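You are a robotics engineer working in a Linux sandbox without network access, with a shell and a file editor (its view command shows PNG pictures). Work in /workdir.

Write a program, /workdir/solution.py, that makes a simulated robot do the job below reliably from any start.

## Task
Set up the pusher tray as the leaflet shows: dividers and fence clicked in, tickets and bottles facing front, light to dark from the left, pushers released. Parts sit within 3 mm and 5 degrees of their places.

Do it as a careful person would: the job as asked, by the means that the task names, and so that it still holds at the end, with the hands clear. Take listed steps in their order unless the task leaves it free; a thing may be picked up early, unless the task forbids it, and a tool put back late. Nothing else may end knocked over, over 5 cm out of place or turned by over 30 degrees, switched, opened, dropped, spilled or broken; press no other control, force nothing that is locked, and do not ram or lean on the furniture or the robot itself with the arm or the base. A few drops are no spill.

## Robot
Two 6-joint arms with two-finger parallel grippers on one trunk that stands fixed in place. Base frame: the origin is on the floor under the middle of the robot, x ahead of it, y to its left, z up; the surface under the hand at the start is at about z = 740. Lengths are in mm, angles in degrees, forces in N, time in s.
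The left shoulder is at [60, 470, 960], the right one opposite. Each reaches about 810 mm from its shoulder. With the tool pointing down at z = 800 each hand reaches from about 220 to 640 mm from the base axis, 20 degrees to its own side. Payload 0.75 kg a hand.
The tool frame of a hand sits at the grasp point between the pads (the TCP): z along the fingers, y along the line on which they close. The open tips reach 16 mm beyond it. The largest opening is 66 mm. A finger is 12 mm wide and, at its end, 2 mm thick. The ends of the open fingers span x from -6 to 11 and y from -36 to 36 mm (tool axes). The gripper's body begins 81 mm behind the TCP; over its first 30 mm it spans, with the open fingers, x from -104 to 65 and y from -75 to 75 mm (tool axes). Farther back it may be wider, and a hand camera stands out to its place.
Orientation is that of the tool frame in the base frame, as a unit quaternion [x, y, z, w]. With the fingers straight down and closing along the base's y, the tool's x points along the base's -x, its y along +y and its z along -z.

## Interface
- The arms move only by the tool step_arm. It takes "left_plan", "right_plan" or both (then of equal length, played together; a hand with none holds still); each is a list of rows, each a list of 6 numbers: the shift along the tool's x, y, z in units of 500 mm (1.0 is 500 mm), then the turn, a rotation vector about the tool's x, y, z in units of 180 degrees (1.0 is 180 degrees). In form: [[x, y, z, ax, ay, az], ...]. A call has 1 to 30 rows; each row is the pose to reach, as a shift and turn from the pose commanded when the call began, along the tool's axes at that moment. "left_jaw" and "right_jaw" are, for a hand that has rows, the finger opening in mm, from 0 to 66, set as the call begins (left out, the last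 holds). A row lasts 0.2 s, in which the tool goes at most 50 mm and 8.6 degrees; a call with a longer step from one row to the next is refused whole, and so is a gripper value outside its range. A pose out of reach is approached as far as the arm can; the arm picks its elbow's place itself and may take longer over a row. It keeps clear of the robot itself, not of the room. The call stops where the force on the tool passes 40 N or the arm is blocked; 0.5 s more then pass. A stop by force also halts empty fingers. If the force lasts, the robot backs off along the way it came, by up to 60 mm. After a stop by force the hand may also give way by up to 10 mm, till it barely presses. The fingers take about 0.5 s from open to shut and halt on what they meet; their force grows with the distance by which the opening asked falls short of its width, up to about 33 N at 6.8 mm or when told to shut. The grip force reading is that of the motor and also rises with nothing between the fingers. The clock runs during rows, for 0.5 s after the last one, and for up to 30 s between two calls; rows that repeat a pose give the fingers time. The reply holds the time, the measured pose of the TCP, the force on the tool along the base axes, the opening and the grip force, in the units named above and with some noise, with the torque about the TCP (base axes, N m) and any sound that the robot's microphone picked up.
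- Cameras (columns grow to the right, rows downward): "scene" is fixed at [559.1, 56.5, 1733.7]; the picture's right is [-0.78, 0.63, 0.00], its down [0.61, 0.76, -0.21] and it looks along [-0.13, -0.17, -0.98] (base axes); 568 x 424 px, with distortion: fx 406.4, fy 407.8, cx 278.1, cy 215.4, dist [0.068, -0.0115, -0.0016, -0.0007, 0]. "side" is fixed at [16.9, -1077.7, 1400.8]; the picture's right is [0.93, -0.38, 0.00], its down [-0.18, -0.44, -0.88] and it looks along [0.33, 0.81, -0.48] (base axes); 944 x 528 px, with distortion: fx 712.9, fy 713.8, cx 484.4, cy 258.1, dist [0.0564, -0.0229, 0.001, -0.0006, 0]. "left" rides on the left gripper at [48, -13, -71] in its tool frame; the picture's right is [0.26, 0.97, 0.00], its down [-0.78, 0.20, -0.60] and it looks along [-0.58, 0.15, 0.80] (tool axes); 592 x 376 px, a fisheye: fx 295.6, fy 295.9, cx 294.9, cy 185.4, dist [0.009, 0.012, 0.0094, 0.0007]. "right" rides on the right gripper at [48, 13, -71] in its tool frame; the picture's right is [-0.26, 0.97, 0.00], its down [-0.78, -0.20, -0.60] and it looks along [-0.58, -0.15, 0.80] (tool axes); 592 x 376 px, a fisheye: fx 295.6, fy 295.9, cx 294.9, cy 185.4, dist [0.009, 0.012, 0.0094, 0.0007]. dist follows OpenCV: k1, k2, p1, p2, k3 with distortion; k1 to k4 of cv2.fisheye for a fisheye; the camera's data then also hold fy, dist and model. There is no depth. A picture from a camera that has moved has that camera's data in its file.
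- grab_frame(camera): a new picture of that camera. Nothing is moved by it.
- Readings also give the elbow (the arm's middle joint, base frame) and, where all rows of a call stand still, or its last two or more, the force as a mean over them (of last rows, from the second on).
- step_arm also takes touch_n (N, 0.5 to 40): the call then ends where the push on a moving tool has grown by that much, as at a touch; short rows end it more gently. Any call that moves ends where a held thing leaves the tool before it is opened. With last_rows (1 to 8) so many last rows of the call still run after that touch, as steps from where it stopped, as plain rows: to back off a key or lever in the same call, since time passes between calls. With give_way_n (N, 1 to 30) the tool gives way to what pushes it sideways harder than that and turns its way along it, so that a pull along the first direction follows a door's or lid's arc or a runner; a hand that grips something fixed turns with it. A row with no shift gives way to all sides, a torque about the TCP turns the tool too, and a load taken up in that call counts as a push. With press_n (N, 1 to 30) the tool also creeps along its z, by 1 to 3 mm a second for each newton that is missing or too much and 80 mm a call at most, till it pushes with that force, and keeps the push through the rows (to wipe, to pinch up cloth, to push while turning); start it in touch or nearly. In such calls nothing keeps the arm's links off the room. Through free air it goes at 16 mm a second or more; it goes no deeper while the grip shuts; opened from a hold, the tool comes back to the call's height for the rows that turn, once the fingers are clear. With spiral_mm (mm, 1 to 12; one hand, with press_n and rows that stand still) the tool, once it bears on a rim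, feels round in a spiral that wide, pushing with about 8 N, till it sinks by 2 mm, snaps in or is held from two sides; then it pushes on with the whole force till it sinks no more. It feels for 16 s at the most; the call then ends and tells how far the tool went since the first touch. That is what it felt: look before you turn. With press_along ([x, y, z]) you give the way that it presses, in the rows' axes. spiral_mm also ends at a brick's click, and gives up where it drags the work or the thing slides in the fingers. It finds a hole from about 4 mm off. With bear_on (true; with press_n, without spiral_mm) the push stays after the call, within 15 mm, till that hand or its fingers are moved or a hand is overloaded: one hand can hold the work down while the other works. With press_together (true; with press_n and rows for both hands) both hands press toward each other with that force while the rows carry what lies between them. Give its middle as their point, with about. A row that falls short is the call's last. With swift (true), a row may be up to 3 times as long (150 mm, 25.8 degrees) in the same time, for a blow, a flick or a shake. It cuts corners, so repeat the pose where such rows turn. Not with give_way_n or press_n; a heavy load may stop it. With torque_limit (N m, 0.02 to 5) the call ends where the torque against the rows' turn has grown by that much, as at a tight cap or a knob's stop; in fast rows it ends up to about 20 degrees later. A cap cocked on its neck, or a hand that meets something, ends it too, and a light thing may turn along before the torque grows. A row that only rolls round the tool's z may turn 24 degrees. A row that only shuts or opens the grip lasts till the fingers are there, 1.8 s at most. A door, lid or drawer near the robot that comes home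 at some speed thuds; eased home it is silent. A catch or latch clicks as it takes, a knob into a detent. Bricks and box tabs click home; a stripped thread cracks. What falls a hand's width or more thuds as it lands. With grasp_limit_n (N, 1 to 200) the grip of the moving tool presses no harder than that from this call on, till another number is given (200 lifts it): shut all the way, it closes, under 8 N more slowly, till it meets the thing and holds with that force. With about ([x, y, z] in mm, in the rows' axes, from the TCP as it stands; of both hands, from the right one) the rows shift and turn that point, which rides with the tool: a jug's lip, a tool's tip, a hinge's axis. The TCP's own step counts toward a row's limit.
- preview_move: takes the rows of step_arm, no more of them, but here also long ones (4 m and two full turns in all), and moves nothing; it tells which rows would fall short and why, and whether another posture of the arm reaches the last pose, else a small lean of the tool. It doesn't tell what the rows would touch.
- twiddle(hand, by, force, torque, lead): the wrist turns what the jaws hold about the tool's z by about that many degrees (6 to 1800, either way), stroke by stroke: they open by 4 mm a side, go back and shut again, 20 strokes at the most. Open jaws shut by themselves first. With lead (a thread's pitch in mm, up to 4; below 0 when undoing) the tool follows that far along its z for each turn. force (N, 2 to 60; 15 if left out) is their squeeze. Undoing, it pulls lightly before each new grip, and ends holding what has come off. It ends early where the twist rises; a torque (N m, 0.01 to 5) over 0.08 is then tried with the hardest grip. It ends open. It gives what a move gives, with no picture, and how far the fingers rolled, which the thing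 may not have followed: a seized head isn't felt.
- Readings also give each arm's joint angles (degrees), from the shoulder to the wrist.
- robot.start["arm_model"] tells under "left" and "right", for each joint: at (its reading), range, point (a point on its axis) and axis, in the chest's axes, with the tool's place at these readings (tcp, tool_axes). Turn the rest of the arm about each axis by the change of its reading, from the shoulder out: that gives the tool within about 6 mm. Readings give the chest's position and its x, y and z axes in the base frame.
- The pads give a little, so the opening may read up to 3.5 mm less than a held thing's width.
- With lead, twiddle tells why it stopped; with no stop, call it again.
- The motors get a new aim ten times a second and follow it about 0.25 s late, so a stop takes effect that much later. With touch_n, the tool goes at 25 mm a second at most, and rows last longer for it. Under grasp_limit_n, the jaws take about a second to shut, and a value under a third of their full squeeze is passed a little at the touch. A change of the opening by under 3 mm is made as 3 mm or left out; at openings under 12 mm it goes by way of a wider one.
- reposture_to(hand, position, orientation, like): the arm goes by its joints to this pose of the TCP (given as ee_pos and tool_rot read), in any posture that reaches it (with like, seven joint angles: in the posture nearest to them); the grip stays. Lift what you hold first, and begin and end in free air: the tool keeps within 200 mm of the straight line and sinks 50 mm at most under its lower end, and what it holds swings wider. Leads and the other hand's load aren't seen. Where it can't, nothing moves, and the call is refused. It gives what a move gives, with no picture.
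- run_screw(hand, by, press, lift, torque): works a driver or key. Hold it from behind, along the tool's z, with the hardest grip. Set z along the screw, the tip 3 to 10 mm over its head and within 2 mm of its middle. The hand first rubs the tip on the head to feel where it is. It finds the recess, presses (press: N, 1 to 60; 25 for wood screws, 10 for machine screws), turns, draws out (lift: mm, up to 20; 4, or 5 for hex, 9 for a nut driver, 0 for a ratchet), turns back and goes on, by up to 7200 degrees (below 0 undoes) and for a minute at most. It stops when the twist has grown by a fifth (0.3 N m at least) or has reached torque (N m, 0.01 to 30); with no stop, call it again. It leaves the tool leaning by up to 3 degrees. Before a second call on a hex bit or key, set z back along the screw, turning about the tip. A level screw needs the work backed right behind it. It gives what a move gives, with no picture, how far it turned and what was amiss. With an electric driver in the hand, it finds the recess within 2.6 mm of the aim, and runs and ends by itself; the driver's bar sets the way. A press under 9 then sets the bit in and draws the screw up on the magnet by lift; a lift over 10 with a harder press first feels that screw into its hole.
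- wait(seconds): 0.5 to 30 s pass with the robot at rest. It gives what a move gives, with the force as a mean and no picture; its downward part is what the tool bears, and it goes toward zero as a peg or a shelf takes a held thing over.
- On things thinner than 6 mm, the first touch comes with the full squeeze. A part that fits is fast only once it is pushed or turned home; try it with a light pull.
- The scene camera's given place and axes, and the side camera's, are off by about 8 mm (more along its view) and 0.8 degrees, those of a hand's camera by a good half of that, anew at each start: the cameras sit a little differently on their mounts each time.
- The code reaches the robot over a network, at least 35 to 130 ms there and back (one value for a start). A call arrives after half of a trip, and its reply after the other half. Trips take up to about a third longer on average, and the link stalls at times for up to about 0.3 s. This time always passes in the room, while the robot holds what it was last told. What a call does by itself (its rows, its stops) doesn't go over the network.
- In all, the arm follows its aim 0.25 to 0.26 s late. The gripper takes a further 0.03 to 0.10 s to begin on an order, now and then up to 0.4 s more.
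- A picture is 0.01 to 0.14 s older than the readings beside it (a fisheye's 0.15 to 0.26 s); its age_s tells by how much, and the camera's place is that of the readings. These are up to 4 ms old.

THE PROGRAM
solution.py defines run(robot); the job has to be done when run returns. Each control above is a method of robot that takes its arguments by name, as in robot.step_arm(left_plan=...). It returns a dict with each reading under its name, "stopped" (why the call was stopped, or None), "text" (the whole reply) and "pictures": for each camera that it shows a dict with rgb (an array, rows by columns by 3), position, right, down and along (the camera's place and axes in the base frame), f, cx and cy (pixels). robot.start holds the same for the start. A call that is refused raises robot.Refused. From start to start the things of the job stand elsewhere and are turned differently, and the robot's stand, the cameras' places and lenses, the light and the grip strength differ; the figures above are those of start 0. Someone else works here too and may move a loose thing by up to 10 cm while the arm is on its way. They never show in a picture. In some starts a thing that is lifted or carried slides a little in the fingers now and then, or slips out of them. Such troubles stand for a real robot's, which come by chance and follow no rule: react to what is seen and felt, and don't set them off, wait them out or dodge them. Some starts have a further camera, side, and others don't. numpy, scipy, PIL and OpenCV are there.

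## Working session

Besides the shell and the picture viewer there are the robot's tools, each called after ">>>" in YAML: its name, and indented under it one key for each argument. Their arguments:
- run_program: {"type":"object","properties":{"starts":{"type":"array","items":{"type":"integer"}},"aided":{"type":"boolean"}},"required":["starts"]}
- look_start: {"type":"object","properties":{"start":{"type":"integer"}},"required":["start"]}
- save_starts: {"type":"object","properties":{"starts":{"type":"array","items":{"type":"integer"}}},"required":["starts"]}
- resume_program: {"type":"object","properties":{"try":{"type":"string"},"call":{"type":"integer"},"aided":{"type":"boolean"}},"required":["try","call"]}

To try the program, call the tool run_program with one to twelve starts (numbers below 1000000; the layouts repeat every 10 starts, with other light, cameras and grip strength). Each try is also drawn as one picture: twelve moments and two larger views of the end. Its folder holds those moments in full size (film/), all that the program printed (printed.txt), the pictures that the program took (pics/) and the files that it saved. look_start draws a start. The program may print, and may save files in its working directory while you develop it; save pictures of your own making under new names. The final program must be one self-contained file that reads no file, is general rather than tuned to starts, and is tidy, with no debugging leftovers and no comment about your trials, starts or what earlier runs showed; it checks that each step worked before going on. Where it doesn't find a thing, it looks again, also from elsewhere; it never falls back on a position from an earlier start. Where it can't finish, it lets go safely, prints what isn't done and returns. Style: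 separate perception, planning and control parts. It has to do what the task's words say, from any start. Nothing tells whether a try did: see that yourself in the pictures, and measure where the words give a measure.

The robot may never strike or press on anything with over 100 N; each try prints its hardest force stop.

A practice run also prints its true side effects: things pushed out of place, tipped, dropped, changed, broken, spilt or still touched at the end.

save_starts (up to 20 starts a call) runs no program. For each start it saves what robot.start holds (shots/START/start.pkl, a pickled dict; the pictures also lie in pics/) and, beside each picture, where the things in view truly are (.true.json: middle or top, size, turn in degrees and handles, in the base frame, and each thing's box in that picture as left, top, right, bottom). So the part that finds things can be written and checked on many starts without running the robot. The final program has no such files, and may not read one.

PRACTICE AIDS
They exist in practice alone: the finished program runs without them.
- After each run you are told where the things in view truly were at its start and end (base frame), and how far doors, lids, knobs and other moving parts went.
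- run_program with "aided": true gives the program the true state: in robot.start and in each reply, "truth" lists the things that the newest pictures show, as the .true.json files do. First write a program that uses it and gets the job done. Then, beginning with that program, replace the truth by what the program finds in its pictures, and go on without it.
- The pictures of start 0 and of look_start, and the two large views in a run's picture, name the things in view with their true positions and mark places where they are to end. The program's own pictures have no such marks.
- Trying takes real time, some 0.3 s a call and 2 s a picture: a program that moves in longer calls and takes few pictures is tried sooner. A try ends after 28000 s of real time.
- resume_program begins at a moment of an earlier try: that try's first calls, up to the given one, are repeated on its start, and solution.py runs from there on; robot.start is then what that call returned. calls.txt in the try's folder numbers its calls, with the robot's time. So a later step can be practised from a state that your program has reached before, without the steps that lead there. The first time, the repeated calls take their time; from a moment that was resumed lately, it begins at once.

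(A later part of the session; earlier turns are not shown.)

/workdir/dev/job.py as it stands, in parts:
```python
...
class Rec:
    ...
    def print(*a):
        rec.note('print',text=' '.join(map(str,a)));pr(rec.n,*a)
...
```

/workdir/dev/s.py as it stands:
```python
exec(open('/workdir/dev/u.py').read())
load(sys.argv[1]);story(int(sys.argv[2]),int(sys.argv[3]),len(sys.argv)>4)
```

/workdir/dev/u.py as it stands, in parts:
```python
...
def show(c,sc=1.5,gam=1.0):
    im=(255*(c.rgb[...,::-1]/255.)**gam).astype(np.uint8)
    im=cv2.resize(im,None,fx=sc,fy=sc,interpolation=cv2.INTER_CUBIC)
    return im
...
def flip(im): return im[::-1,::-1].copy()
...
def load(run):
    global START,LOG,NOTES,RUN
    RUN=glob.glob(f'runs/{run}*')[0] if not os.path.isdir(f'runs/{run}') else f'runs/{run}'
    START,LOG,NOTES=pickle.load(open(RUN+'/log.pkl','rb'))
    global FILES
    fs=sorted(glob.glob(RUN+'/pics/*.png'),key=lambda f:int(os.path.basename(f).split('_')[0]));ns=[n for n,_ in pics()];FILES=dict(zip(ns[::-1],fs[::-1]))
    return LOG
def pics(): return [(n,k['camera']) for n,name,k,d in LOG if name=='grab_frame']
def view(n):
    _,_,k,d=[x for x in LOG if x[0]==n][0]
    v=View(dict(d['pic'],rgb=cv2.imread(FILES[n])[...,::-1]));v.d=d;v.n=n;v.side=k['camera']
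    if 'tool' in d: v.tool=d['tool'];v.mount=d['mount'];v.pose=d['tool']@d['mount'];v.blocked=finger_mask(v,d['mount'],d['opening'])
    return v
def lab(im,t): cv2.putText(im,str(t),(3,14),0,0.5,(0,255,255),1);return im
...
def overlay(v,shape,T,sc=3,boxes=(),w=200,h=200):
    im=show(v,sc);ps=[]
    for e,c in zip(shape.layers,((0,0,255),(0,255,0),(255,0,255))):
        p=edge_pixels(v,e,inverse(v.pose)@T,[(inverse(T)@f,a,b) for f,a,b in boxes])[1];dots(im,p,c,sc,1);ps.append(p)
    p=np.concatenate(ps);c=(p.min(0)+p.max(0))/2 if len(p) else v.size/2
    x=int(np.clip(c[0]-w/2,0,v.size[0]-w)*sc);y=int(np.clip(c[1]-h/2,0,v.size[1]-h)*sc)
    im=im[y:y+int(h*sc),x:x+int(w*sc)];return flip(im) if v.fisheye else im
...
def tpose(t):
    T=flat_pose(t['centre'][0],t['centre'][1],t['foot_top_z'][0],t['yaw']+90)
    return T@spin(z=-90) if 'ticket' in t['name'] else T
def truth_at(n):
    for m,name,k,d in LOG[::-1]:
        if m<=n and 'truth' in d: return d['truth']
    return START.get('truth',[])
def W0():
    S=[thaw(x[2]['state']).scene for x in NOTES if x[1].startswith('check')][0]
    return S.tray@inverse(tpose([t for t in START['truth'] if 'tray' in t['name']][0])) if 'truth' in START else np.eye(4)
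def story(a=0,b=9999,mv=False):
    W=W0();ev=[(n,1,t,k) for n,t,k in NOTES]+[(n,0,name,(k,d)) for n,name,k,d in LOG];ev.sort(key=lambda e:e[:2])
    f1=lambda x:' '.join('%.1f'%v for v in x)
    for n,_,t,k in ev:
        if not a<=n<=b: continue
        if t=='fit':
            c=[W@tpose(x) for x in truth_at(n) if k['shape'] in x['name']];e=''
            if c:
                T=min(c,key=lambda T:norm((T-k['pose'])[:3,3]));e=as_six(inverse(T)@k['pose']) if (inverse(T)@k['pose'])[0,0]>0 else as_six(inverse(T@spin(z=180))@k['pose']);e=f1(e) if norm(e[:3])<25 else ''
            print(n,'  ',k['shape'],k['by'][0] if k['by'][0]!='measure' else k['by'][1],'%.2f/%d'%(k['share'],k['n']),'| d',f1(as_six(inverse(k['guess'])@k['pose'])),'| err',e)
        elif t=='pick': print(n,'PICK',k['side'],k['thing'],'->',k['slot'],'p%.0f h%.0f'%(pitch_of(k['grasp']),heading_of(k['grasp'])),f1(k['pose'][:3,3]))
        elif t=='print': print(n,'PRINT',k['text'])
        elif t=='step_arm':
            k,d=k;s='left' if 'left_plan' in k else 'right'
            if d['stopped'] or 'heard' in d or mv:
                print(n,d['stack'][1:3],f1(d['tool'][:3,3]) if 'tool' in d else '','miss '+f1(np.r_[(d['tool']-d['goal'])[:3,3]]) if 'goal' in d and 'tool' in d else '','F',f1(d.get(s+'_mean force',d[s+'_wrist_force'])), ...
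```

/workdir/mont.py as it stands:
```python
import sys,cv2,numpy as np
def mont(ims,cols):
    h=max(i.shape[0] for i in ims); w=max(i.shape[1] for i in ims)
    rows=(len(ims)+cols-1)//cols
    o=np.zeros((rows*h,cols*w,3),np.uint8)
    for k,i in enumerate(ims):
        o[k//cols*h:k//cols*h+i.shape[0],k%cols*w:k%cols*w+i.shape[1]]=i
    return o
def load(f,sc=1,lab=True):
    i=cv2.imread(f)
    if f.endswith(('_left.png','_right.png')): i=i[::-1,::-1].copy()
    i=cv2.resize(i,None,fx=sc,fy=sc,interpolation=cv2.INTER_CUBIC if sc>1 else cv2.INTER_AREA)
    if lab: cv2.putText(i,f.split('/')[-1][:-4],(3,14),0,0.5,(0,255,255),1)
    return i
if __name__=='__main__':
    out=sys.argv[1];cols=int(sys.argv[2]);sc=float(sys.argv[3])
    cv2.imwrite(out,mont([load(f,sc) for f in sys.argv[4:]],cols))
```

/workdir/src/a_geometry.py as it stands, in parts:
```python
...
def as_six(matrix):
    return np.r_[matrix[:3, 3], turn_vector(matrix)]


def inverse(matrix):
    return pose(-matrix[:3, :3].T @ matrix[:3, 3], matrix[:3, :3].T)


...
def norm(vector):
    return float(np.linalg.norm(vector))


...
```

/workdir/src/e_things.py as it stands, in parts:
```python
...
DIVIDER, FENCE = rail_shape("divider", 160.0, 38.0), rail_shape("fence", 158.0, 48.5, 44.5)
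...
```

```bash
cd /workdir; python3 dev/s.py 013_start49 75 90; python3 dev/s.py 013_start41 160 250 | grep -v measure_tray | cut -c1-150; cat > dev/f5.py <<'E'
exec(open('/workdir/dev/u.py').read())
load('013_start49');ns=[n for n,_ in pics()];print(ns)
a=[lab(flip(show(view(n),.75)),n) for n in (ns[-10],ns[-9],ns[-1])]
load('013_start41');ns=[n for n,_ in pics() if 150<n<250];print(ns)
a+=[lab(flip(show(view(n),.75)),n) for n in ns[:6]]
cv2.imwrite('v/a.png',mont(a,3))
E
python3 dev/f5.py
```

```text
77    fence search 0.93/611 | d -0.3 -0.7 -0.8 -0.3 -0.1 1.1 | err 
77    bottle search 0.82/537 | d -1.1 -0.2 -0.1 0.1 0.2 5.1 | err -3.4 0.5 -0.1 0.1 0.2 0.4
77    bottle search 0.86/469 | d 0.2 1.0 -0.0 0.0 0.1 -0.5 | err 2.6 0.8 -0.0 0.0 0.1 0.8
77    bottle search 0.80/465 | d -0.8 -0.8 0.1 0.0 -0.2 -5.0 | err 3.7 -0.3 0.1 0.0 -0.2 0.2
77    bottle search 0.82/352 | d 0.4 -1.3 0.4 0.1 -0.2 1.0 | err 2.5 -1.0 0.4 0.1 -0.2 1.3
77    bottle search 0.68/415 | d -1.3 0.3 0.3 -0.2 -0.3 -5.5 | err 3.1 -1.4 0.3 -0.2 -0.4 -2.2
77    bottle search 0.74/226 | d -0.4 -1.1 0.5 -0.0 -0.0 1.4 | err -1.8 2.3 0.5 -0.0 -0.0 -1.4
77    bottle search 0.61/393 | d 0.7 0.1 0.2 -0.0 -0.2 0.1 | err 3.9 -0.9 0.2 -0.0 -0.3 1.4
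77    bottle search 0.81/204 | d -1.1 0.5 0.5 -0.0 0.1 1.5 | err -1.7 0.6 0.5 -0.0 0.1 -1.2
77    bottle search 0.63/213 | d -0.9 1.1 -0.1 0.1 -0.1 -3.6 | err 1.9 -0.0 -0.1 0.1 -0.1 -1.3
77    divider search 0.72/562 | d -1.7 1.7 -1.6 0.2 -0.2 0.1 | err -0.4 -1.3 -1.6 0.2 -0.2 0.4
77    divider search 0.70/587 | d 0.2 1.1 -1.1 0.2 0.1 -0.8 | err -1.9 1.6 -1.1 0.2 0.1 0.4
77    divider search 0.79/536 | d -1.6 -0.5 -1.1 -0.2 0.0 0.1 | err 0.6 -1.2 -1.1 -0.2 0.0 0.4
77    divider search 0.64/420 | d -0.9 1.2 -0.5 -0.2 0.0 1.7 | err 
77    divider search 0.44/383 | d -0.5 0.1 -0.7 0.0 0.1 -0.0 | err 
77    row of tickets search 0.86/381 | d 1.0 -1.4 -0.2 0.1 -0.2 0.7 | err 
77    fence take_stock 0.92/746 | d 0.2 -0.1 -0.8 -0.4 0.1 0.1 | err 
77    bottle take_stock 0.90/561 | d -0.1 0.2 0.1 -0.1 -0.3 1.2 | err 3.3 -0.3 0.1 -0.1 -0.3 1.6
77    bottle take_stock 0.88/573 | d -0.2 -0.1 0.1 0.1 0.1 -0.3 | err 2.4 0.7 0.1 0.0 0.1 0.5
77    bottle take_stock 0.84/543 | d -0.0 -0.2 0.1 -0.0 -0.2 -0.9 | err 3.6 -0.5 0.1 -0.0 -0.2 -0.7
77    bottle take_stock 0.79/436 | d 0.0 -0.1 0.4 0.0 -0.2 -0.1 | err 2.5 -1.1 0.4 0.0 -0.2 1.2
77    bottle take_stock 0.73/444 | d 0.1 -0.1 0.4 -0.2 -0.5 0.0 | err 3.2 -1.5 0.4 -0.2 -0.5 -2.2
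77    bottle take_stock 0.75/364 | d 0.0 0.2 0.0 0.0 -0.1 0.1 | err 1.8 -2.1 0.0 0.0 -0.1 -1.2
77    bottle take_stock 0.64/459 | d -0.0 -0.0 0.3 -0.0 -0.2 0.0 | err 3.9 -0.9 0.3 -0.0 -0.2 1.4
77    bottle take_stock 0.80/394 | d 0.0 0.1 0.1 -0.0 -0.2 0.4 | err 1.7 -0.5 0.1 -0.0 -0.2 -0.7
77    bottle take_stock 0.65/427 | d 0.3 -0.1 0.1 0.0 -0.3 2.1 | err 2.2 -0.1 0.1 0.0 -0.3 0.8
77    divider take_stock 0.71/681 | d 0.2 -0.1 -1.3 0.2 -0.2 0.0 | err -0.2 -1.4 -1.3 0.2 -0.2 0.4
77    divider take_stock 0.66/704 | d -0.1 -0.1 -0.8 0.2 0.1 0.0 | err -2.0 1.5 -0.8 0.2 0.1 0.5
77    divider take_stock 0.80/694 | d -0.2 0.0 -1.3 -0.2 0.0 0.0 | err 0.4 -1.2 -1.3 -0.2 0.0 0.4
77    divider take_stock 0.65/709 | d -0.8 0.2 -1.0 -0.2 -0.2 -0.1 | err 
77    ticket take_stock 0.66/202 | d -1.0 0.0 -0.6 -0.0 -0.0 -0.1 | err -0.8 -1.0 -0.6 -0.0 -0.0 -0.1
77    ticket take_stock 0.89/179 | d 0.0 -0.3 0.5 0.0 -0.0 -0.5 | err 0.2 -1.3 0.5 0.0 -0.0 -0.5
77    ticket take_stock 0.93/94 | d 0.4 -0.0 0.4 0.0 0.0 0.2 | err 0.2 0.1 0.4 0.0 0.0 0.2
77    bottle colour 0.00/0 | d 0.0 0.0 0.0 0.0 0.0 0.0 | err 3.3 -0.3 0.0 0.0 0.0 1.6
77    bottle colour 0.00/0 | d 0.0 0.0 0.0 0.0 0.0 0.0 | err 3.3 -0.3 0.0 0.0 0.0 1.6
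77    bottle colour 0.00/0 | d 0.0 0.0 0.0 0.0 0.0 0.0 | err 3.3 -0.3 0.0 0.0 0.0 1.6
77    bottle colour 0.00/0 | d 0.0 0.0 0.0 0.0 0.0 0.0 | err 3.3 -0.3 0.0 0.0 0.0 1.6
77    bottle colour 0.92/78 | d -0.5 -0.2 -0.0 -0.0 -0.0 -0.2 | err 2.8 -0.5 -0.0 0.0 -0.0 1.5
77    bottle colour 0.98/105 | d 0.4 -1.2 -0.0 0.1 -0.0 0.0 | err 3.7 -1.5 -0.0 0.1 -0.0 1.6
77    bottle colour 0.95/107 | d 0.2 -0.4 -0.3 0.0 -0.1 0.0 | err 3.5 -0.7 -0.3 0.0 -0.1 1.7
77    bottle colour 0.99/107 | d 0.2 0.0 -0.3 0.0 -0.1 0.1 | err 3.5 -0.3 -0.3 0.0 -0.1 1.7
77    bottle colour 1.00/97 | d 0.3 -0.2 -0.2 -0.0 0.0 -0.1 | err 3.6 -0.5 -0.2 -0.0 0.0 1.6
77    bottle colour 1.00/81 | d -0.6 0.1 -0.4 -0.1 -0.0 0.0 | err 2.7 -0.2 -0.4 -0.1 -0.0 1.7
77    bottle colour 0.00/0 | d 0.0 0.0 0.0 0.0 0.0 0.0 | err 2.4 0.7 0.0 0.0 0.0 0.5
77    bottle colour 0.00/0 | d 0.0 0.0 0.0 0.0 0.0 0.0 | err 2.4 0.7 0.0 0.0 0.0 0.5
77    bottle colour 0.00/0 | d 0.0 0.0 0.0 0.0 0.0 0.0 | err 2.4 0.7 0.0 0.0 0.0 0.5
77    bottle colour 0.00/0 | d 0.0 0.0 0.0 0.0 0.0 0.0 | err 2.4 0.7 0.0 0.0 0.0 0.5
77    bottle colour 1.00/106 | d -0.4 -0.8 -0.1 0.0 -0.0 0.4 | err 2.0 -0.1 -0.1 0.0 -0.0 0.9
77    bottle colour 0.86/111 | d 0.9 -0.7 -0.1 0.0 0.0 0.0 | err 3.3 0.0 -0.1 0.0 0.0 0.5
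77    bottle colour 0.83/112 | d 0.4 -0.3 -0.1 0.1 0.0 -0.0 | err 2.7 0.4 -0.1 0.1 0.0 0.5
77    bottle colour 1.00/85 | d 0.0 0.2 -0.1 0.0 -0.0 0.1 | err 2.4 0.9 -0.1 0.0 -0.0 0.6
77    bottle colour 0.97/96 | d 0.2 0.3 -0.0 0.0 0.0 -0.1 | err 2.6 0.9 -0.0 0.0 0.0 0.4
77    bottle colour 0.93/69 | d -0.5 0.1 -0.1 0.0 0.1 -0.0 | err 1.9 0.7 -0.1 0.0 0.1 0.5
77    bottle colour 0.00/0 | d 0.0 0.0 0.0 0.0 0.0 0.0 | err 3.6 -0.5 0.0 0.0 0.0 -0.7
77    bottle colour 0.00/0 | d 0.0 0.0 0.0 0.0 0.0 0.0 | err 3.6 -0.5 0.0 0.0 0.0 -0.7
77    bottle colour 0.00/0 | d 0.0 0.0 0.0 0.0 0.0 0.0 | err 3.6 -0.5 0.0 0.0 0.0 -0.7
77    bottle colour 0.00/0 | d 0.0 0.0 0.0 0.0 0.0 0.0 | err 3.6 -0.5 0.0 0.0 0.0 -0.7
77    bottle colour 1.00/75 | d -0.7 -0.1 -0.1 0.0 -0.0 0.1 | err 3.0 -0.5 -0.1 0.0 -0.0 -0.6
77    bottle colour 1.00/113 | d 0.6 -0.7 -0.2 -0.0 -0.0 0.4 | err 4.2 -1.1 -0.2 -0.0 -0.0 -0.4
77    bottle colour 0.82/104 | d 0.1 0.2 -0.2 0.0 -0.0 0.1 | err 3.7 -0.3 -0.2 0.0 -0.0 -0.6
77    bottle colour 0.95/111 | d -0.1 0.6 -0.2 -0.0 0.0 0.3 | err 3.5 0.1 -0.2 -0.0 0.0 -0.4
77    bottle colour 0.76/41 | d 0.2 0.7 -0.1 -0.0 0.0 0.1 | err 3.9 0.2 -0.1 -0.0 0.0 -0.6
77    bottle colour 0.73/97 | d -0.5 0.2 -0.0 -0.0 -0.1 0.3 | err 3.1 -0.2 -0.0 -0.0 -0.1 -0.4
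77    bottle colour 0.00/0 | d 0.0 0.0 0.0 0.0 0.0 0.0 | err 2.5 -1.1 0.0 0.0 0.0 1.2
77    bottle colour 0.00/0 | d 0.0 0.0 0.0 0.0 0.0 0.0 | err 2.5 -1.1 0.0 0.0 0.0 1.2
77    bottle colour 0.00/0 | d 0.0 0.0 0.0 0.0 0.0 0.0 | err 2.5 -1.1 0.0 0.0 0.0 1.2
77    bottle colour 0.00/0 | d 0.0 0.0 0.0 0.0 0.0 0.0 | err 2.5 -1.1 0.0 0.0 0.0 1.2
77    bottle colour 0.67/85 | d -1.0 0.1 -0.3 -0.0 -0.0 0.0 | err 1.5 -1.0 -0.3 -0.0 -0.0 1.2
77    bottle colour 1.00/113 | d 0.6 -0.2 -0.5 0.0 -0.0 -0.2 | err 3.1 -1.3 -0.5 0.0 -0.0 1.0
77    bottle colour 0.98/112 | d -0.0 0.3 -0.2 0.1 0.0 -0.0 | err 2.5 -0.7 -0.2 0.1 0.0 1.2
77    bottle colour 0.83/30 | d -0.2 0.9 -0.0 -0.0 0.0 -0.0 | err 2.3 -0.2 -0.0 -0.0 0.0 1.2
77    bottle colour 0.00/0 | d 0.0 0.0 0.0 0.0 0.0 0.0 | err 2.5 -1.1 0.0 0.0 0.0 1.2
77    bottle colour 0.67/96 | d -0.8 0.8 0.1 0.0 -0.0 0.1 | err 1.7 -0.3 0.1 0.0 -0.0 1.3
77    bottle colour 0.00/0 | d 0.0 0.0 0.0 0.0 0.0 0.0 | err 3.2 -1.5 0.0 0.0 0.0 -2.2
77    bottle colour 0.89/9 | d 0.2 -0.3 0.1 0.0 0.0 -0.0 | err 3.3 -1.8 0.1 0.0 0.0 -2.2
77    bottle colour 1.00/10 | d 0.4 -0.0 0.0 0.0 0.0 -0.0 | err 3.6 -1.5 0.0 0.0 0.0 -2.2
77    bottle colour 0.00/0 | d 0.0 0.0 0.0 0.0 0.0 0.0 | err 3.2 -1.5 0.0 0.0 0.0 -2.2
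77    bottle colour 0.80/64 | d -0.6 0.2 -0.3 0.0 -0.0 0.1 | err 2.6 -1.3 -0.3 0.0 -0.0 -2.1
77    bottle colour 0.77/110 | d 0.7 0.2 -0.3 -0.1 -0.1 0.1 | err 3.9 -1.3 -0.3 -0.1 -0.1 -2.1
77    bottle colour 0.76/111 | d -0.1 0.2 -0.2 -0.1 -0.1 0.1 | err 3.0 -1.3 -0.2 -0.1 -0.1 -2.1
77    bottle colour 0.45/77 | d -0.3 0.8 -0.1 -0.0 -0.0 -0.1 | err 2.9 -0.7 -0.1 -0.0 -0.0 -2.3
77    bottle colour 0.00/0 | d 0.0 0.0 0.0 0.0 0.0 0.0 | err 3.2 -1.5 0.0 0.0 0.0 -2.2
77    bottle colour 0.93/73 | d -0.6 0.9 -0.0 0.0 0.0 -0.1 | err 2.6 -0.6 -0.0 0.0 0.0 -2.3
77    bottle colour 0.00/4 | d 0.0 0.0 0.0 0.0 0.0 0.0 | err 1.8 -2.1 0.0 0.0 0.0 -1.2
77    bottle colour 1.00/34 | d 0.6 0.8 -0.2 -0.0 -0.0 0.0 | err 2.4 -1.3 -0.2 -0.0 -0.0 -1.2
77    bottle colour 0.00/0 | d 0.0 0.0 0.0 0.0 0.0 0.0 | err 1.8 -2.1 0.0 0.0 0.0 -1.2
77    bottle colour 0.00/0 | d 0.0 0.0 0.0 0.0 0.0 0.0 | err 1.8 -2.1 0.0 0.0 0.0 -1.2
77    bottle colour 0.85/108 | d -0.9 0.2 -0.1 -0.0 -0.0 0.2 | err 0.9 -1.8 -0.1 -0.0 0.0 -1.0
77    bottle colour 1.00/12 | d 0.2 -0.4 -0.0 0.0 -0.0 0.0 | err 2.1 -2.5 -0.0 0.0 -0.0 -1.2
77    bottle colour 0.75/109 | d 0.3 -0.1 -0.1 0.0 0.0 0.1 | err 2.1 -2.1 -0.1 0.0 0.0 -1.1
77    bottle colour 0.00/0 | d 0.0 0.0 0.0 0.0 0.0 0.0 | err 1.8 -2.1 0.0 0.0 0.0 -1.2
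77    bottle colour 0.00/0 | d 0.0 0.0 0.0 0.0 0.0 0.0 | err 1.8 -2.1 0.0 0.0 0.0 -1.2
77    bottle colour 0.76/106 | d -0.3 0.5 -0.1 0.0 -0.0 0.2 | err 1.6 -1.5 -0.1 0.0 -0.0 -1.0
77    bottle colour 0.00/0 | d 0.0 0.0 0.0 0.0 0.0 0.0 | err 3.9 -0.9 0.0 0.0 0.0 1.4
77    bottle colour 0.00/0 | d 0.0 0.0 0.0 0.0 0.0 0.0 | err 3.9 -0.9 0.0 0.0 0.0 1.4
77    bottle colour 0.00/0 | d 0.0 0.0 0.0 0.0 0.0 0.0 | err 3.9 -0.9 0.0 0.0 0.0 1.4
77    bottle colour 0.00/0 | d 0.0 0.0 0.0 0.0 0.0 0.0 | err 3.9 -0.9 0.0 0.0 0.0 1.4
77    bottle colour 0.89/66 | d -0.8 -0.6 0.1 0.0 -0.0 0.1 | err 3.1 -1.6 0.1 0.0 -0.0 1.5
77    bottle colour 0.64/78 | d 0.5 -0.4 -0.1 0.0 -0.0 -0.1 | err 4.4 -1.4 -0.1 0.0 -0.0 1.3
77    bottle colour 0.68/104 | d -0.0 -0.1 -0.2 -0.0 -0.1 0.3 | err 3.9 -1.1 -0.2 -0.0 -0.1 1.7
77    bottle colour 0.85/106 | d -0.4 0.6 -0.1 -0.0 -0.1 -0.4 | err 3.4 -0.4 -0.1 -0.0 -0.1 1.0
77    bottle colour 0.00/0 | d 0.0 0.0 0.0 0.0 0.0 0.0 | err 3.9 -0.9 0.0 0.0 0.0 1.4
77    bottle colour 0.40/96 | d -0.9 0.2 -0.1 -0.0 0.0 -0.0 | err 3.0 -0.7 -0.1 -0.0 0.0 1.4
77    bottle colour 0.83/18 | d 0.5 0.1 0.1 0.0 0.0 -0.0 | err 2.2 -0.4 0.1 0.0 0.0 -0.8
77    bottle colour 0.62/50 | d -0.1 0.1 -0.0 0.0 -0.0 0.0 | err 1.6 -0.4 -0.0 0.0 -0.0 -0.7
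77    bottle colour 1.00/44 | d 0.3 -0.0 -0.0 -0.0 0.0 0.1 | err 2.0 -0.5 -0.0 -0.0 0.0 -0.6
77    bottle colour 0.00/0 | d 0.0 0.0 0.0 0.0 0.0 -0.0 | err 1.7 -0.5 0.0 0.0 0.0 -0.7
77    bottle colour 0.87/78 | d -1.0 -0.0 -0.1 -0.0 0.0 0.2 | err 0.7 -0.5 -0.1 -0.0 0.0 -0.6
77    bottle colour 0.55/44 | d 0.5 -0.5 0.0 0.0 -0.0 0.1 | err 2.2 -1.0 0.0 0.0 -0.0 -0.7
77    bottle colour 1.00/24 | d 0.6 0.1 -0.0 -0.0 -0.0 -0.0 | err 2.3 -0.4 -0.0 -0.0 -0.0 -0.8
77    bottle colour 0.96/69 | d 0.0 0.2 0.0 0.0 -0.0 0.1 | err 1.7 -0.3 0.0 0.0 -0.0 -0.6
77    bottle colour 0.00/0 | d 0.0 0.0 0.0 0.0 0.0 -0.0 | err 1.7 -0.5 0.0 0.0 0.0 -0.7
77    bottle colour 0.85/72 | d -0.5 0.1 -0.2 0.0 0.0 -0.1 | err 1.1 -0.4 -0.2 0.0 0.0 -0.9
77    bottle colour 0.00/0 | d 0.0 0.0 0.0 0.0 0.0 0.0 | err 2.2 -0.1 0.0 0.0 0.0 0.8
77    bottle colour 0.78/55 | d 0.4 -0.0 -0.0 0.0 -0.0 0.1 | err 2.5 -0.1 -0.0 0.0 -0.0 0.9
77    bottle colour 0.88/88 | d 0.2 -0.3 -0.1 -0.0 -0.0 0.5 | err 2.3 -0.4 -0.1 -0.0 -0.0 1.3
77    bottle colour 0.00/0 | d 0.0 0.0 0.0 0.0 0.0 0.0 | err 2.2 -0.1 0.0 0.0 0.0 0.8
77    bottle colour 0.75/105 | d -1.4 -0.6 -0.1 0.0 -0.0 0.4 | err 0.8 -0.7 -0.1 0.0 -0.0 1.2
77    bottle colour 0.96/23 | d -0.6 -0.5 -0.2 0.0 -0.0 -0.1 | err 1.5 -0.5 -0.2 0.0 -0.0 0.7
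77    bottle colour 0.00/0 | d 0.0 0.0 0.0 0.0 0.0 0.0 | err 2.2 -0.1 0.0 0.0 0.0 0.8
77    bottle colour 0.51/97 | d -0.7 0.3 -0.1 0.0 0.0 -0.2 | err 1.5 0.3 -0.1 0.0 0.0 0.6
77    bottle colour 0.00/0 | d 0.0 0.0 0.0 0.0 0.0 0.0 | err 2.2 -0.1 0.0 0.0 0.0 0.8
77    bottle colour 0.80/59 | d -1.0 0.2 -0.0 0.0 -0.0 -0.1 | err 1.1 0.1 -0.0 0.0 -0.0 0.6
77    ticket colour 0.73/49 | d 0.8 0.5 -0.1 0.0 0.0 -0.2 | err -0.0 -0.5 -0.1 0.0 0.0 -0.2
77    ticket colour 0.80/49 | d -0.1 -0.0 -0.0 0.0 -0.0 -0.2 | err -0.8 -1.1 -0.0 0.0 -0.0 -0.3
77    ticket colour 0.81/37 | d 0.0 0.3 -0.0 -0.0 -0.0 0.1 | err -0.8 -0.7 -0.0 -0.0 -0.0 0.0
77    ticket colour 0.00/0 | d 0.0 0.0 0.0 0.0 0.0 0.0 | err -0.8 -1.0 0.0 0.0 0.0 -0.1
77    ticket colour 1.00/30 | d 0.1 -0.0 0.0 -0.0 0.0 0.1 | err -0.7 -1.1 0.0 -0.0 0.0 0.0
77    ticket colour 0.00/0 | d 0.0 0.0 0.0 0.0 0.0 0.0 | err -0.8 -1.0 0.0 0.0 0.0 -0.1
77    ticket colour 0.00/0 | d 0.0 0.0 0.0 0.0 0.0 0.0 | err -0.8 -1.0 0.0 0.0 0.0 -0.1
77    ticket colour 0.00/0 | d 0.0 0.0 0.0 0.0 0.0 0.0 | err -0.8 -1.0 0.0 0.0 0.0 -0.1
77    ticket colour 0.00/0 | d 0.0 0.0 0.0 0.0 0.0 0.0 | err -0.8 -1.0 0.0 0.0 0.0 -0.1
77    ticket colour 0.38/37 | d 0.3 -1.1 0.0 0.0 0.0 -0.0 | err -0.5 -2.1 0.0 0.0 0.0 -0.1
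77    ticket colour 1.00/49 | d -0.3 0.3 0.0 0.0 -0.0 0.0 | err -0.1 -0.9 0.0 0.0 -0.0 -0.5
77    ticket colour 0.81/42 | d 0.2 0.0 0.0 -0.0 0.0 -0.0 | err 0.4 -1.2 0.0 -0.0 0.0 -0.6
77    ticket colour 1.00/21 | d 1.2 0.2 -0.0 -0.0 0.0 0.0 | err 1.3 -1.1 -0.0 -0.0 0.0 -0.5
77    ticket colour 0.00/0 | d 0.0 0.0 0.0 0.0 0.0 0.0 | err 0.2 -1.3 0.0 0.0 0.0 -0.5
77    ticket colour 1.00/30 | d 0.1 -0.0 0.0 0.0 -0.0 0.1 | err 0.2 -1.3 0.0 0.0 -0.0 -0.4
77    ticket colour 0.00/0 | d 0.0 0.0 0.0 0.0 0.0 0.0 | err 0.2 -1.3 0.0 0.0 0.0 -0.5
77    ticket colour 0.00/0 | d 0.0 0.0 0.0 0.0 0.0 0.0 | err 0.2 -1.3 0.0 0.0 0.0 -0.5
77    ticket colour 0.00/0 | d 0.0 0.0 0.0 0.0 0.0 0.0 | err 0.2 -1.3 0.0 0.0 0.0 -0.5
77    ticket colour 0.00/0 | d 0.0 0.0 0.0 0.0 0.0 0.0 | err 0.2 -1.3 0.0 0.0 0.0 -0.5
77    ticket colour 0.89/37 | d 0.2 -1.0 0.1 0.0 0.0 0.0 | err 0.4 -2.3 0.1 0.0 0.0 -0.5
77    ticket colour 0.00/0 | d 0.0 0.0 0.0 0.0 0.0 -0.0 | err 0.2 0.1 0.0 0.0 0.0 0.2
77    ticket colour 1.00/49 | d 0.1 0.2 -0.1 0.0 0.0 0.3 | err 0.3 0.3 -0.1 0.0 0.0 0.5
77    ticket colour 0.00/0 | d 0.0 0.0 0.0 0.0 0.0 -0.0 | err 0.2 0.1 0.0 0.0 0.0 0.2
77    ticket colour 0.00/0 | d 0.0 0.0 0.0 0.0 0.0 -0.0 | err 0.2 0.1 0.0 0.0 0.0 0.2
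77    ticket colour 0.00/2 | d 0.0 0.0 0.0 0.0 0.0 -0.0 | err 0.2 0.1 0.0 0.0 0.0 0.2
77    ticket colour 0.00/0 | d 0.0 0.0 0.0 0.0 0.0 -0.0 | err 0.2 0.1 0.0 0.0 0.0 0.2
77    ticket colour 1.00/7 | d 0.0 -0.0 -0.0 0.0 0.0 -0.0 | err 0.2 0.0 -0.0 0.0 0.0 0.2
77    ticket colour 0.00/0 | d 0.0 0.0 0.0 0.0 0.0 -0.0 | err 0.2 0.1 0.0 0.0 0.0 0.2
77    ticket colour 0.00/0 | d 0.0 0.0 0.0 0.0 0.0 -0.0 | err 0.2 0.1 0.0 0.0 0.0 0.2
77    ticket colour 1.00/37 | d 0.3 -1.4 0.1 0.0 0.0 0.1 | err 0.5 -1.4 0.1 0.0 0.0 0.3
77 PICK left divider -> divider 2 p30 h180 507.7 89.6 740.0
79    divider pick 0.72/94 | d -2.0 0.5 0.1 -0.2 0.1 0.1 | err 
82    divider pick 0.49/175 | d 0.1 -0.0 0.2 0.0 0.1 0.0 | err 
161    divider pick 0.81/91 | d -1.0 0.6 0.3 0.4 -0.0 0.5 | err -5.4 0.1 -1.2 0.0 -2.4 0.2
164    divider pick 0.86/150 | d -0.2 0.0 1.4 0.1 -0.3 -0.1 | err -5.7 0.1 0.2 0.2 -2.7 0.1
172    divider measure_grasp 0.80/20 | d -0.2 0.4 0.0 0.2 0.3 0.1 | err -6.5 0.0 3.6 0.3 0.1 0.0
177    divider measure_grasp 0.75/20 | d -0.2 0.3 -0.1 0.2 0.3 0.0 | err -6.6 -0.3 3.4 0.2 0.2 -0.0
180 PRINT retry divider 3
183    divider measure_grasp 0.81/21 | d 0.0 0.3 -0.4 0.1 -0.1 -0.1 | err -6.8 -0.2 -0.0 0.3 -0.3 -0.1
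190 PRINT retry divider 3
193    divider measure_grasp 0.86/21 | d 0.1 0.4 -0.3 0.1 -0.2 -0.1 | err -6.8 -0.2 2.0 0.0 -0.5 -0.1
200 PRINT retry divider 3
203    divider measure_grasp 0.95/21 | d 0.2 0.3 -0.4 0.1 -0.3 -0.2 | err -6.7 -0.5 1.8 0.2 -0.4 -0.3
210 PRINT retry divider 3
213    divider measure_grasp 0.86/21 | d 0.1 0.3 -0.4 0.1 -0.2 -0.1 | err -6.2 0.0 2.2 0.1 -0.3 -0.2
220 PRINT retry divider 3
223    divider measure_grasp 0.95/21 | d 0.1 0.4 -0.4 0.1 -0.2 -0.1 | err -6.3 -0.3 1.6 0.1 -0.0 -0.4
226 PRINT retry divider 3
229    divider measure_grasp 0.90/20 | d -0.1 0.4 0.3 0.2 0.2 -0.0 | err -6.3 0.3 -0.4 0.2 0.1 -0.2
236 PRINT retry divider 3
239    divider measure_grasp 0.86/21 | d 0.1 0.3 -0.4 0.1 -0.2 -0.1 | err -6.5 0.1 2.5 -0.1 -0.3 -0.2
245 ['w', 'lean'] 407.8 -121.2 788.3  F 3.8 4.1 21.6 w 1.7 snap 
250    divider put 0.96/92 | d -0.0 0.1 -0.1 0.3 0.2 -0.2 | err 0.1 -0.2 -0.1 0.4 0.3 -0.3
[3, 5, 9, 11, 13, 15, 17, 19, 21, 23, 25, 27, 29, 32, 36, 38, 40, 42, 44, 46, 48, 50, 53, 57, 59, 61, 63, 65, 68, 70, 72, 74, 76, 79, 82]
[158, 161, 164, 172, 177, 183, 193, 203, 213, 223, 229, 239]
```

View /workdir/v/a.png

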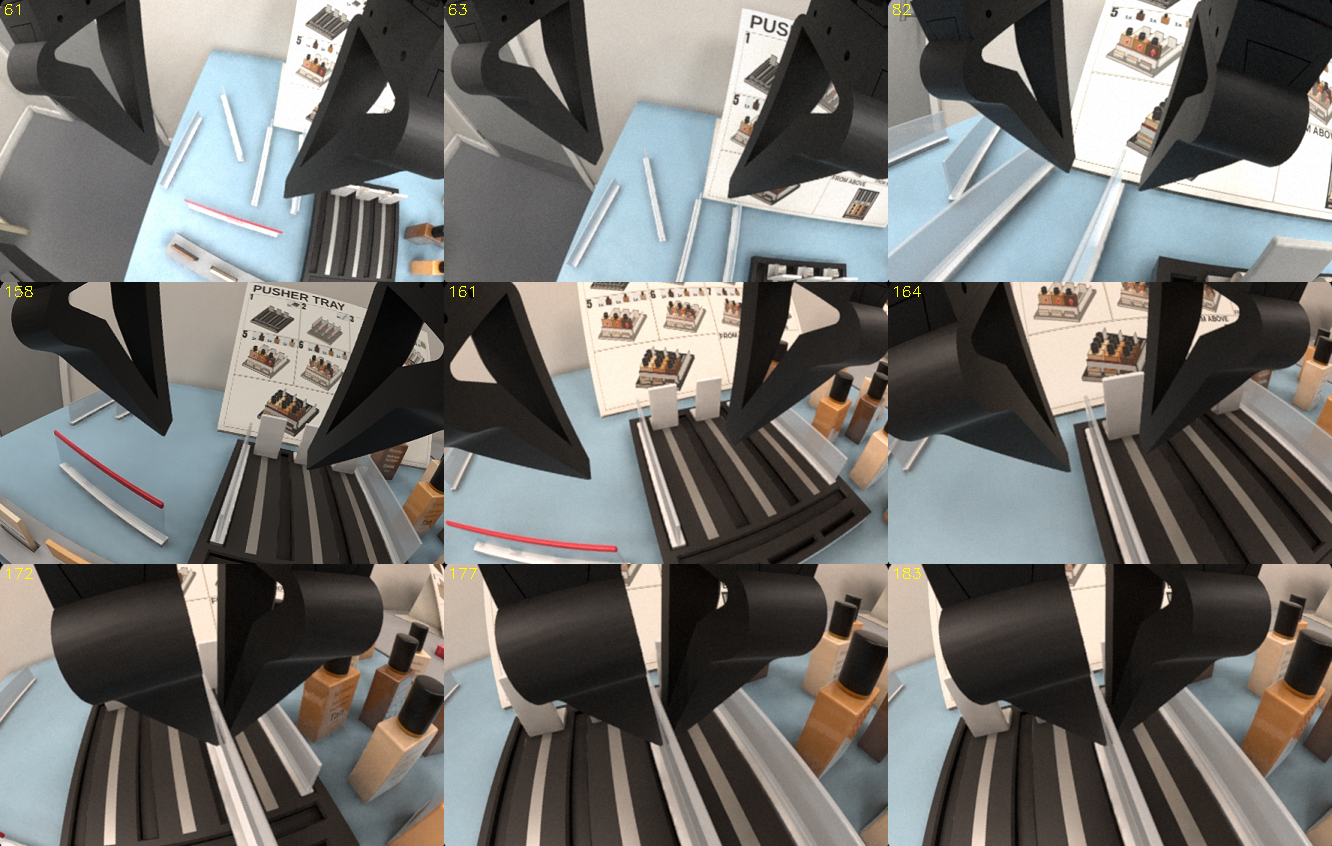

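```bash
cd /workdir && sed -i "s/        if t=='fit':/        if t=='fit' and (k['by'][1] in ('colour','take_stock') or k['by'][0]=='search'): continue\n        if t=='fit':/" dev/u.py && python3 dev/s.py 013_start45 495 501 m | cut -c1-140; python3 dev/s.py 013_start48 375 381 m | cut -c1-140; python3 - <<'E'
exec(open('/workdir/dev/u.py').read())
for r in('013_start45','013_start48'):
    load(r)
    for n,name,k,d in LOG[-3:]: print(n,len(k.get('right_plan',[])),d['time_s'],d['right_finger_force'],d.get('heard'),d.get('text','')[:600] if n==LOG[-1][0] and '48' in r else '')
a=[cv2.imread(sorted(glob.glob(f'runs/013_start48/film/*'))[-1])]
cv2.imwrite('v/a.png',a[0])
E
```

```text
495 ['w', 'follow'] 347.6 -311.5 867.4 miss 0.0 -0.2 0.4 F -6.5 -2.8 0.8 w 51.7  
496    bottle pick 1.00/215 | d -0.1 0.0 0.1 0.0 0.1 0.0 | err -0.6 0.1 0.0 0.2 0.1 0.5
497 ['w', 'follow'] 347.9 -312.8 854.8 miss 0.3 -1.4 -0.2 F 0.7 0.8 3.1 w 33.9  
498 ['w', 'follow'] 348.5 -311.5 833.0 miss 0.9 -0.1 -0.0 F 1.1 0.4 3.3 w 33.9  
499 ['w', 'grip'] 347.7 -311.4 832.3  F -1.1 -1.4 3.2 w 20.9  
500 ['w', 'follow'] 347.6 -311.5 857.6  F -1.2 -0.1 -5.4 w 0.0  stopped in row 6 (right hand): the held thing left the tool; the commanded p
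375    bottle pick 0.96/179 | d -0.2 0.1 0.0 0.2 0.2 0.1 | err 1.1 -0.3 -0.3 0.4 0.2 -0.1
376 ['w', 'follow'] 409.4 -208.9 855.7 miss 0.6 0.8 1.0 F 0.2 1.7 3.4 w 33.8  
377 ['w', 'follow'] 409.2 -209.0 833.0 miss 0.3 0.7 0.3 F 0.9 0.4 3.2 w 33.8  
378 ['w', 'grip'] 409.1 -209.2 832.8  F -0.9 -0.9 4.3 w 20.8  
379 ['w', 'follow'] 409.0 -209.4 856.3 miss -0.1 -0.2 -1.6 F -0.8 -0.2 -6.9 w 20.8  
380 ['w', 'follow'] 409.0 -209.5 926.6  F -0.4 1.0 0.6 w 0.0  stopped in row 5 (right hand): the held thing left the tool; the commanded pos
498 6 798.0 0.1 None 
499 5 799.7 32.8 None 
500 6 802.0 25.7 None 
378 5 638.4 32.8 None 
379 6 640.2 32.9 None 
380 6 643.2 25.8 None time_s: 643.2
left_ee_pos: [326.4, 408.0, 1064.1]
left_tool_rot: [-0.036, 0.999, 0.036, -0.003]
left_wrist_force: [1.3, -0.3, -0.1]
left_torque: [-0.06, 0.0, -0.07]
left_gripper_width: 65.9
left_finger_force: 0.1
left_joint angles: [15.9, -15.2, 0.0, 105.5, -3.8, 91.3, 19.9]
left_elbow: [40.0, 476.0, 1265.1]
right_ee_pos: [406.9, -207.3, 926.3]
right_tool_rot: [-0.131, 0.988, 0.007, 0.08]
right_wrist_force: [-0.4, 1.0, 0.6]
right_torque: [-0.09, 0.08, -0.02]
right_gripper_width: 0.0
right_finger_force: 25.8
right_joint angles: [39.0, 13.6, 0.0, 98.7, -4.7, 59.5, 26.0]
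right_elbow: [160.1, -389
```

View /workdir/v/a.png

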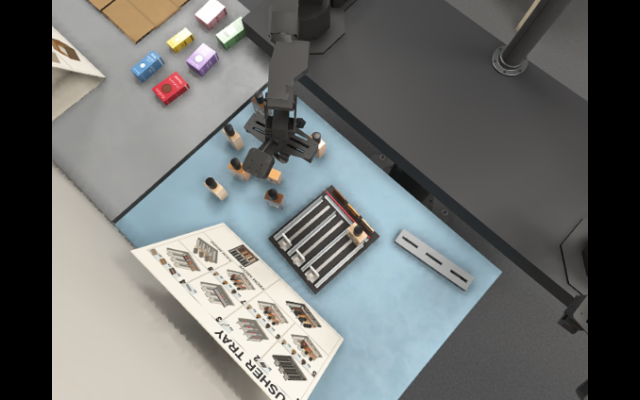

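```bash
cd /workdir && cat > dev/m1.py <<'E'
exec(open('/workdir/dev/u.py').read())
f1=lambda x:' '.join('%.1f'%v for v in x)
for r in sorted(glob.glob(f'runs/{sys.argv[1]}*')):
    load(os.path.basename(r));W=W0();print(r)
    seen=[np.array(t['centre']) for t in START.get('truth',[])];names=[t['name'] for t in START.get('truth',[])];told=[]
    tray=[tpose(t) for t in START['truth'] if 'tray' in t['name']][0]
    for n,name,k,d in LOG:
        for t in d.get('truth',[]):
            c=np.array(t['centre'])
            if t['foot_top_z'][0]<746 and not any(norm(c-s)<4 and nm==t['name'] for s,nm in zip(seen,names)):
                seen.append(c);names.append(t['name']);print('  ',n,'new place',t['name'],c,t['yaw'],t['foot_top_z'])
    for n,t,k in NOTES:
        if t=='fit' and k['by'][0]=='measure_grasp':
            d=as_six(inverse(k['guess'])@k['pose'])
            c=[W@tpose(x) for x in truth_at(n) if k['shape'] in x['name']];e=np.zeros(3)
            if c:
                T=min(c,key=lambda T:norm((T-k['pose'])[:3,3]));e=(inverse(k['pose'])@T)[:3,3];e=e if norm(e)<30 else 0*e
            if norm(d[:3])>2 or norm(d[3:])>2.5 or k['share']<.6 or norm(e[:2])>2.5 or abs(e[2])>3.5: print('  ',n,k['shape'],'%.2f/%d'%(k['share'],k['n']),'d',f1(d),'true-est',f1(e))
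        if t=='print' and 'retry' in k['text']: print('  ',n,k['text'])
E
python3 dev/m1.py 013 | cut -c1-130
```

```text
runs/013_start40
   171 divider 0.46/35 d -0.2 -0.1 0.1 -0.1 0.4 0.1 true-est -0.0 0.2 0.6
   176 divider 0.54/35 d -0.2 -0.0 0.1 -0.1 0.4 0.1 true-est 0.8 0.1 0.2
   199 divider 0.48/27 d 0.1 0.1 0.2 0.1 -0.1 -0.0 true-est 1.2 0.5 0.5
   204 divider 0.37/27 d 0.0 0.1 0.3 0.1 -0.1 -0.0 true-est 1.3 -0.5 0.7
   258 ticket 0.59/17 d -0.1 0.0 0.3 -0.0 0.1 -0.0 true-est -1.5 0.2 -0.7
   286 retry tan ticket
runs/013_start41
   145 divider 0.59/44 d -0.1 -0.3 0.0 -0.0 0.2 0.0 true-est -1.1 -0.0 -0.4
   172 divider 0.80/20 d -0.2 0.4 0.0 0.2 0.3 0.1 true-est 6.5 -0.0 -3.6
   177 divider 0.75/20 d -0.2 0.3 -0.1 0.2 0.3 0.0 true-est 6.6 0.3 -3.4
   180 retry divider 3
   183 divider 0.81/21 d 0.0 0.3 -0.4 0.1 -0.1 -0.1 true-est 6.8 0.2 -0.0
   190 retry divider 3
   193 divider 0.86/21 d 0.1 0.4 -0.3 0.1 -0.2 -0.1 true-est 6.8 0.2 -2.1
   200 retry divider 3
   203 divider 0.95/21 d 0.2 0.3 -0.4 0.1 -0.3 -0.2 true-est 6.7 0.5 -1.9
   210 retry divider 3
   213 divider 0.86/21 d 0.1 0.3 -0.4 0.1 -0.2 -0.1 true-est 6.2 0.0 -2.2
   220 retry divider 3
   223 divider 0.95/21 d 0.1 0.4 -0.4 0.1 -0.2 -0.1 true-est 6.3 0.4 -1.6
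   226 retry divider 3
   229 divider 0.90/20 d -0.1 0.4 0.3 0.2 0.2 -0.0 true-est 6.3 -0.2 0.4
   236 retry divider 3
   239 divider 0.86/21 d 0.1 0.3 -0.4 0.1 -0.2 -0.1 true-est 6.5 -0.1 -2.6
runs/013_start42
   87 divider 0.56/39 d -0.2 -0.2 0.7 -0.1 0.4 0.1 true-est -0.0 -0.0 -0.0
   114 divider 0.31/29 d -0.1 0.0 0.1 0.1 0.2 -0.1 true-est -0.0 -0.0 -0.0
   119 divider 0.48/29 d -0.1 0.1 0.2 0.1 0.1 0.0 true-est -0.0 -0.0 -0.0
   143 divider 0.56/39 d -0.2 -0.1 0.2 -0.1 0.3 0.1 true-est 0.8 -0.9 -1.0
   170 divider 0.31/29 d 0.0 0.1 -0.1 0.1 -0.0 0.0 true-est 1.6 -0.4 -0.0
   199 divider 0.29/38 d 0.0 0.1 0.2 0.0 -0.0 -0.0 true-est -0.9 0.3 -0.1
   204 divider 0.58/38 d 0.1 0.1 0.2 0.1 -0.2 -0.0 true-est -0.7 0.7 0.5
   227 divider 0.28/29 d 0.0 -0.0 0.2 0.0 -0.1 -0.0 true-est 0.7 -0.4 -0.2
   258 fence 0.57/44 d -0.3 -0.1 0.1 -0.1 0.5 -0.1 true-est 0.0 0.0 0.0
   339 retry ivory ticket
   418 bottle 0.80/86 d 0.3 0.2 0.1 0.2 -0.3 -0.4 true-est -2.5 1.0 -0.1
   546 bottle 0.74/80 d 1.0 -0.8 -1.1 -0.3 -0.3 1.0 true-est -2.5 1.4 -0.3
runs/013_start43
   87 divider 0.51/37 d 0.0 -0.2 -0.1 -0.1 -0.1 -0.1 true-est -0.0 -0.0 -0.0
   92 divider 0.54/37 d 0.0 -0.1 0.0 -0.1 -0.0 -0.1 true-est -0.0 -0.0 -0.0
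   143 divider 0.50/50 d 0.2 0.6 -0.3 0.2 -0.4 0.1 true-est 1.0 -0.2 1.0
   148 divider 0.55/47 d -0.2 -0.3 0.4 -0.1 0.5 0.1 true-est 0.5 1.2 0.4
   172 divider 0.54/37 d 0.1 0.1 0.4 0.1 -0.2 0.0 true-est -0.8 -1.1 -0.7
   177 divider 0.49/37 d 0.1 0.1 0.3 0.1 -0.2 -0.0 true-est -0.3 -1.1 0.0
   200 divider 0.30/30 d 0.0 -0.1 0.2 -0.1 -0.1 -0.0 true-est 0.5 0.7 0.1
   205 divider 0.55/31 d 0.0 -0.1 0.3 -0.1 -0.0 -0.0 true-est 0.3 0.4 0.1
   331 bottle 0.92/87 d 0.6 -0.2 -2.0 -0.1 -0.1 0.2 true-est -0.4 -0.3 -0.5
runs/013_start45
   113 divider 0.53/30 d -0.0 -0.1 0.4 -0.1 0.1 0.0 true-est 0.0 0.0 -0.0
   118 divider 0.53/30 d -0.0 -0.2 0.4 -0.1 0.0 0.0 true-est 0.0 0.0 -0.0
   170 divider 0.45/31 d 0.0 0.0 -0.1 0.1 -0.0 0.0 true-est 0.9 -0.8 0.5
   199 divider 0.38/34 d 0.1 0.2 0.3 0.1 -0.1 -0.0 true-est -1.1 -0.8 1.2
   204 divider 0.50/34 d 0.1 0.1 0.4 0.1 -0.2 -0.0 true-est -1.2 0.4 0.5
   366 retry ivory ticket
   371 retry ivory ticket
   376 retry ivory ticket
runs/013_start46
   140 divider 0.53/34 d -0.0 0.3 0.7 0.1 0.0 0.0 true-est 0.9 -0.1 -0.6
   145 divider 0.47/34 d -0.1 -0.1 0.4 -0.1 0.2 -0.0 true-est 0.6 0.1 -0.4
   307 retry ivory ticket
runs/013_start47
   87 divider 0.25/44 d 0.0 -0.1 -0.5 -0.0 0.2 0.0 true-est -0.1 0.3 0.6
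   92 divider 0.30/43 d 0.0 -0.0 -0.1 -0.0 -0.0 -0.0 true-est -0.3 1.3 0.6
   114 divider 0.51/37 d -0.1 -0.3 0.4 -0.1 0.2 0.0 true-est 0.0 -0.0 -0.0
   141 divider 0.24/41 d -0.1 0.3 -0.9 0.1 0.1 0.1 true-est 0.0 -0.0 -0.0
   146 divider 0.38/40 d 0.2 0.0 -0.4 -0.0 -0.4 -0.0 true-est 0.0 -0.0 -0.0
   198 divider 0.49/41 d 0.1 0.3 -0.0 0.1 -0.2 0.0 true-est 0.2 -0.4 0.6
   312 retry tan ticket
   494 bottle 0.72/79 d 2.1 1.2 0.7 0.5 -0.6 0.1 true-est -1.8 -1.0 1.7
runs/013_start48
   86 divider 0.56/36 d 0.3 0.4 0.8 0.2 -0.5 0.1 true-est -0.0 -0.0 -0.0
   91 divider 0.49/35 d -0.1 -0.2 0.5 -0.1 0.3 -0.0 true-est 0.0 -0.0 -0.0
   113 divider 0.37/38 d 0.3 -0.1 -0.6 -0.0 -0.5 0.1 true-est -0.0 -0.0 -0.0
   118 divider 0.57/37 d -0.2 0.2 0.2 0.2 0.3 -0.0 true-est 0.0 -0.0 -0.0
   140 divider 0.57/35 d -0.1 -0.5 0.5 -0.2 0.3 0.0 true-est -1.0 0.5 0.1
   145 divider 0.44/36 d 0.1 0.1 -0.0 0.1 -0.2 -0.0 true-est -0.6 -0.6 0.8
   167 divider 0.51/37 d 0.0 -0.1 0.3 -0.1 -0.1 -0.0 true-est -1.7 0.7 0.9
   194 divider 0.57/35 d 0.2 0.5 0.7 0.2 -0.4 0.1 true-est 1.0 -0.1 -0.2
   199 divider 0.49/35 d -0.1 -0.1 0.2 -0.1 0.2 -0.0 true-est 1.5 0.5 -0.3
   222 divider 0.54/28 d 0.0 -0.0 0.3 -0.1 -0.1 0.0 true-est 0.9 -0.2 -0.1
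   252 fence 0.16/38 d 0.0 -0.3 -0.4 -0.1 -0.0 0.0 true-est 0.0 0.0 0.0
   255 retry fence
runs/013_start49
```

```bash
cd /workdir && cat > dev/f6.py <<'E'
exec(open('/workdir/dev/u.py').read())
load('013_start49');F={n:k for n,t,k in NOTES if t=='fit'}
a=[overlay(view(n),DIVIDER,F[82]['pose'],2.6,(),170,230) for n in (79,82)]
v=view(82);v.rgb=np.repeat(np.clip((v.rgb[...,:1].astype(int)-150)*2.5,0,255).astype(np.uint8),3,2);a.append(overlay(v,DIVIDER,F[82]['pose'],2.6,(),170,230))
cv2.imwrite('v/a.png',np.hstack(a))
# stats of pick shares
for r in sorted(glob.glob('runs/013*')):
    load(os.path.basename(r));print(r[-2:],{s:' '.join('%d'%(100*k['share']) for n,t,k in NOTES if t=='fit' and k['by'][1]=='pick' and k['shape']==s) for s in('divider','fence','ticket')})
E
python3 dev/f6.py
```

```text
40 {'divider': '85 76 90 78 83 80 93 85 89 83', 'fence': '100 98', 'ticket': '100 75 100 57 93 95'}
41 {'divider': '93 83 92 90 96 86 81 86 83 65 82 78', 'fence': '87 92', 'ticket': '95 82 89 80 91 82 100 100'}
42 {'divider': '76 71 85 74 81 74 84 74 91 75 92 85', 'fence': '98 95', 'ticket': '69 71 91 62 100 97'}
43 {'divider': '65 65 85 82 84 72 92 84 86 76', 'fence': '100 100', 'ticket': '75 57 95 94 100 97'}
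45 {'divider': '92 85 93 86 94 81 95 85 96 78 90 72', 'fence': '100 85', 'ticket': '100 83 95 83 100 93 91 94'}
46 {'divider': '92 64 97 94 100 88 81 76 80 77', 'fence': '98 96', 'ticket': '100 77 100 86 100 98'}
47 {'divider': '77 73 93 81 82 81 83 83 88 74', 'fence': '92 93', 'ticket': '100 84 85 74 100 93 100 97'}
48 {'divider': '85 75 87 54 83 72 86 85 88 64 95 93', 'fence': '97 98', 'ticket': '75 84 100 94 73 82'}
49 {'divider': '72 49', 'fence': '', 'ticket': ''}
```

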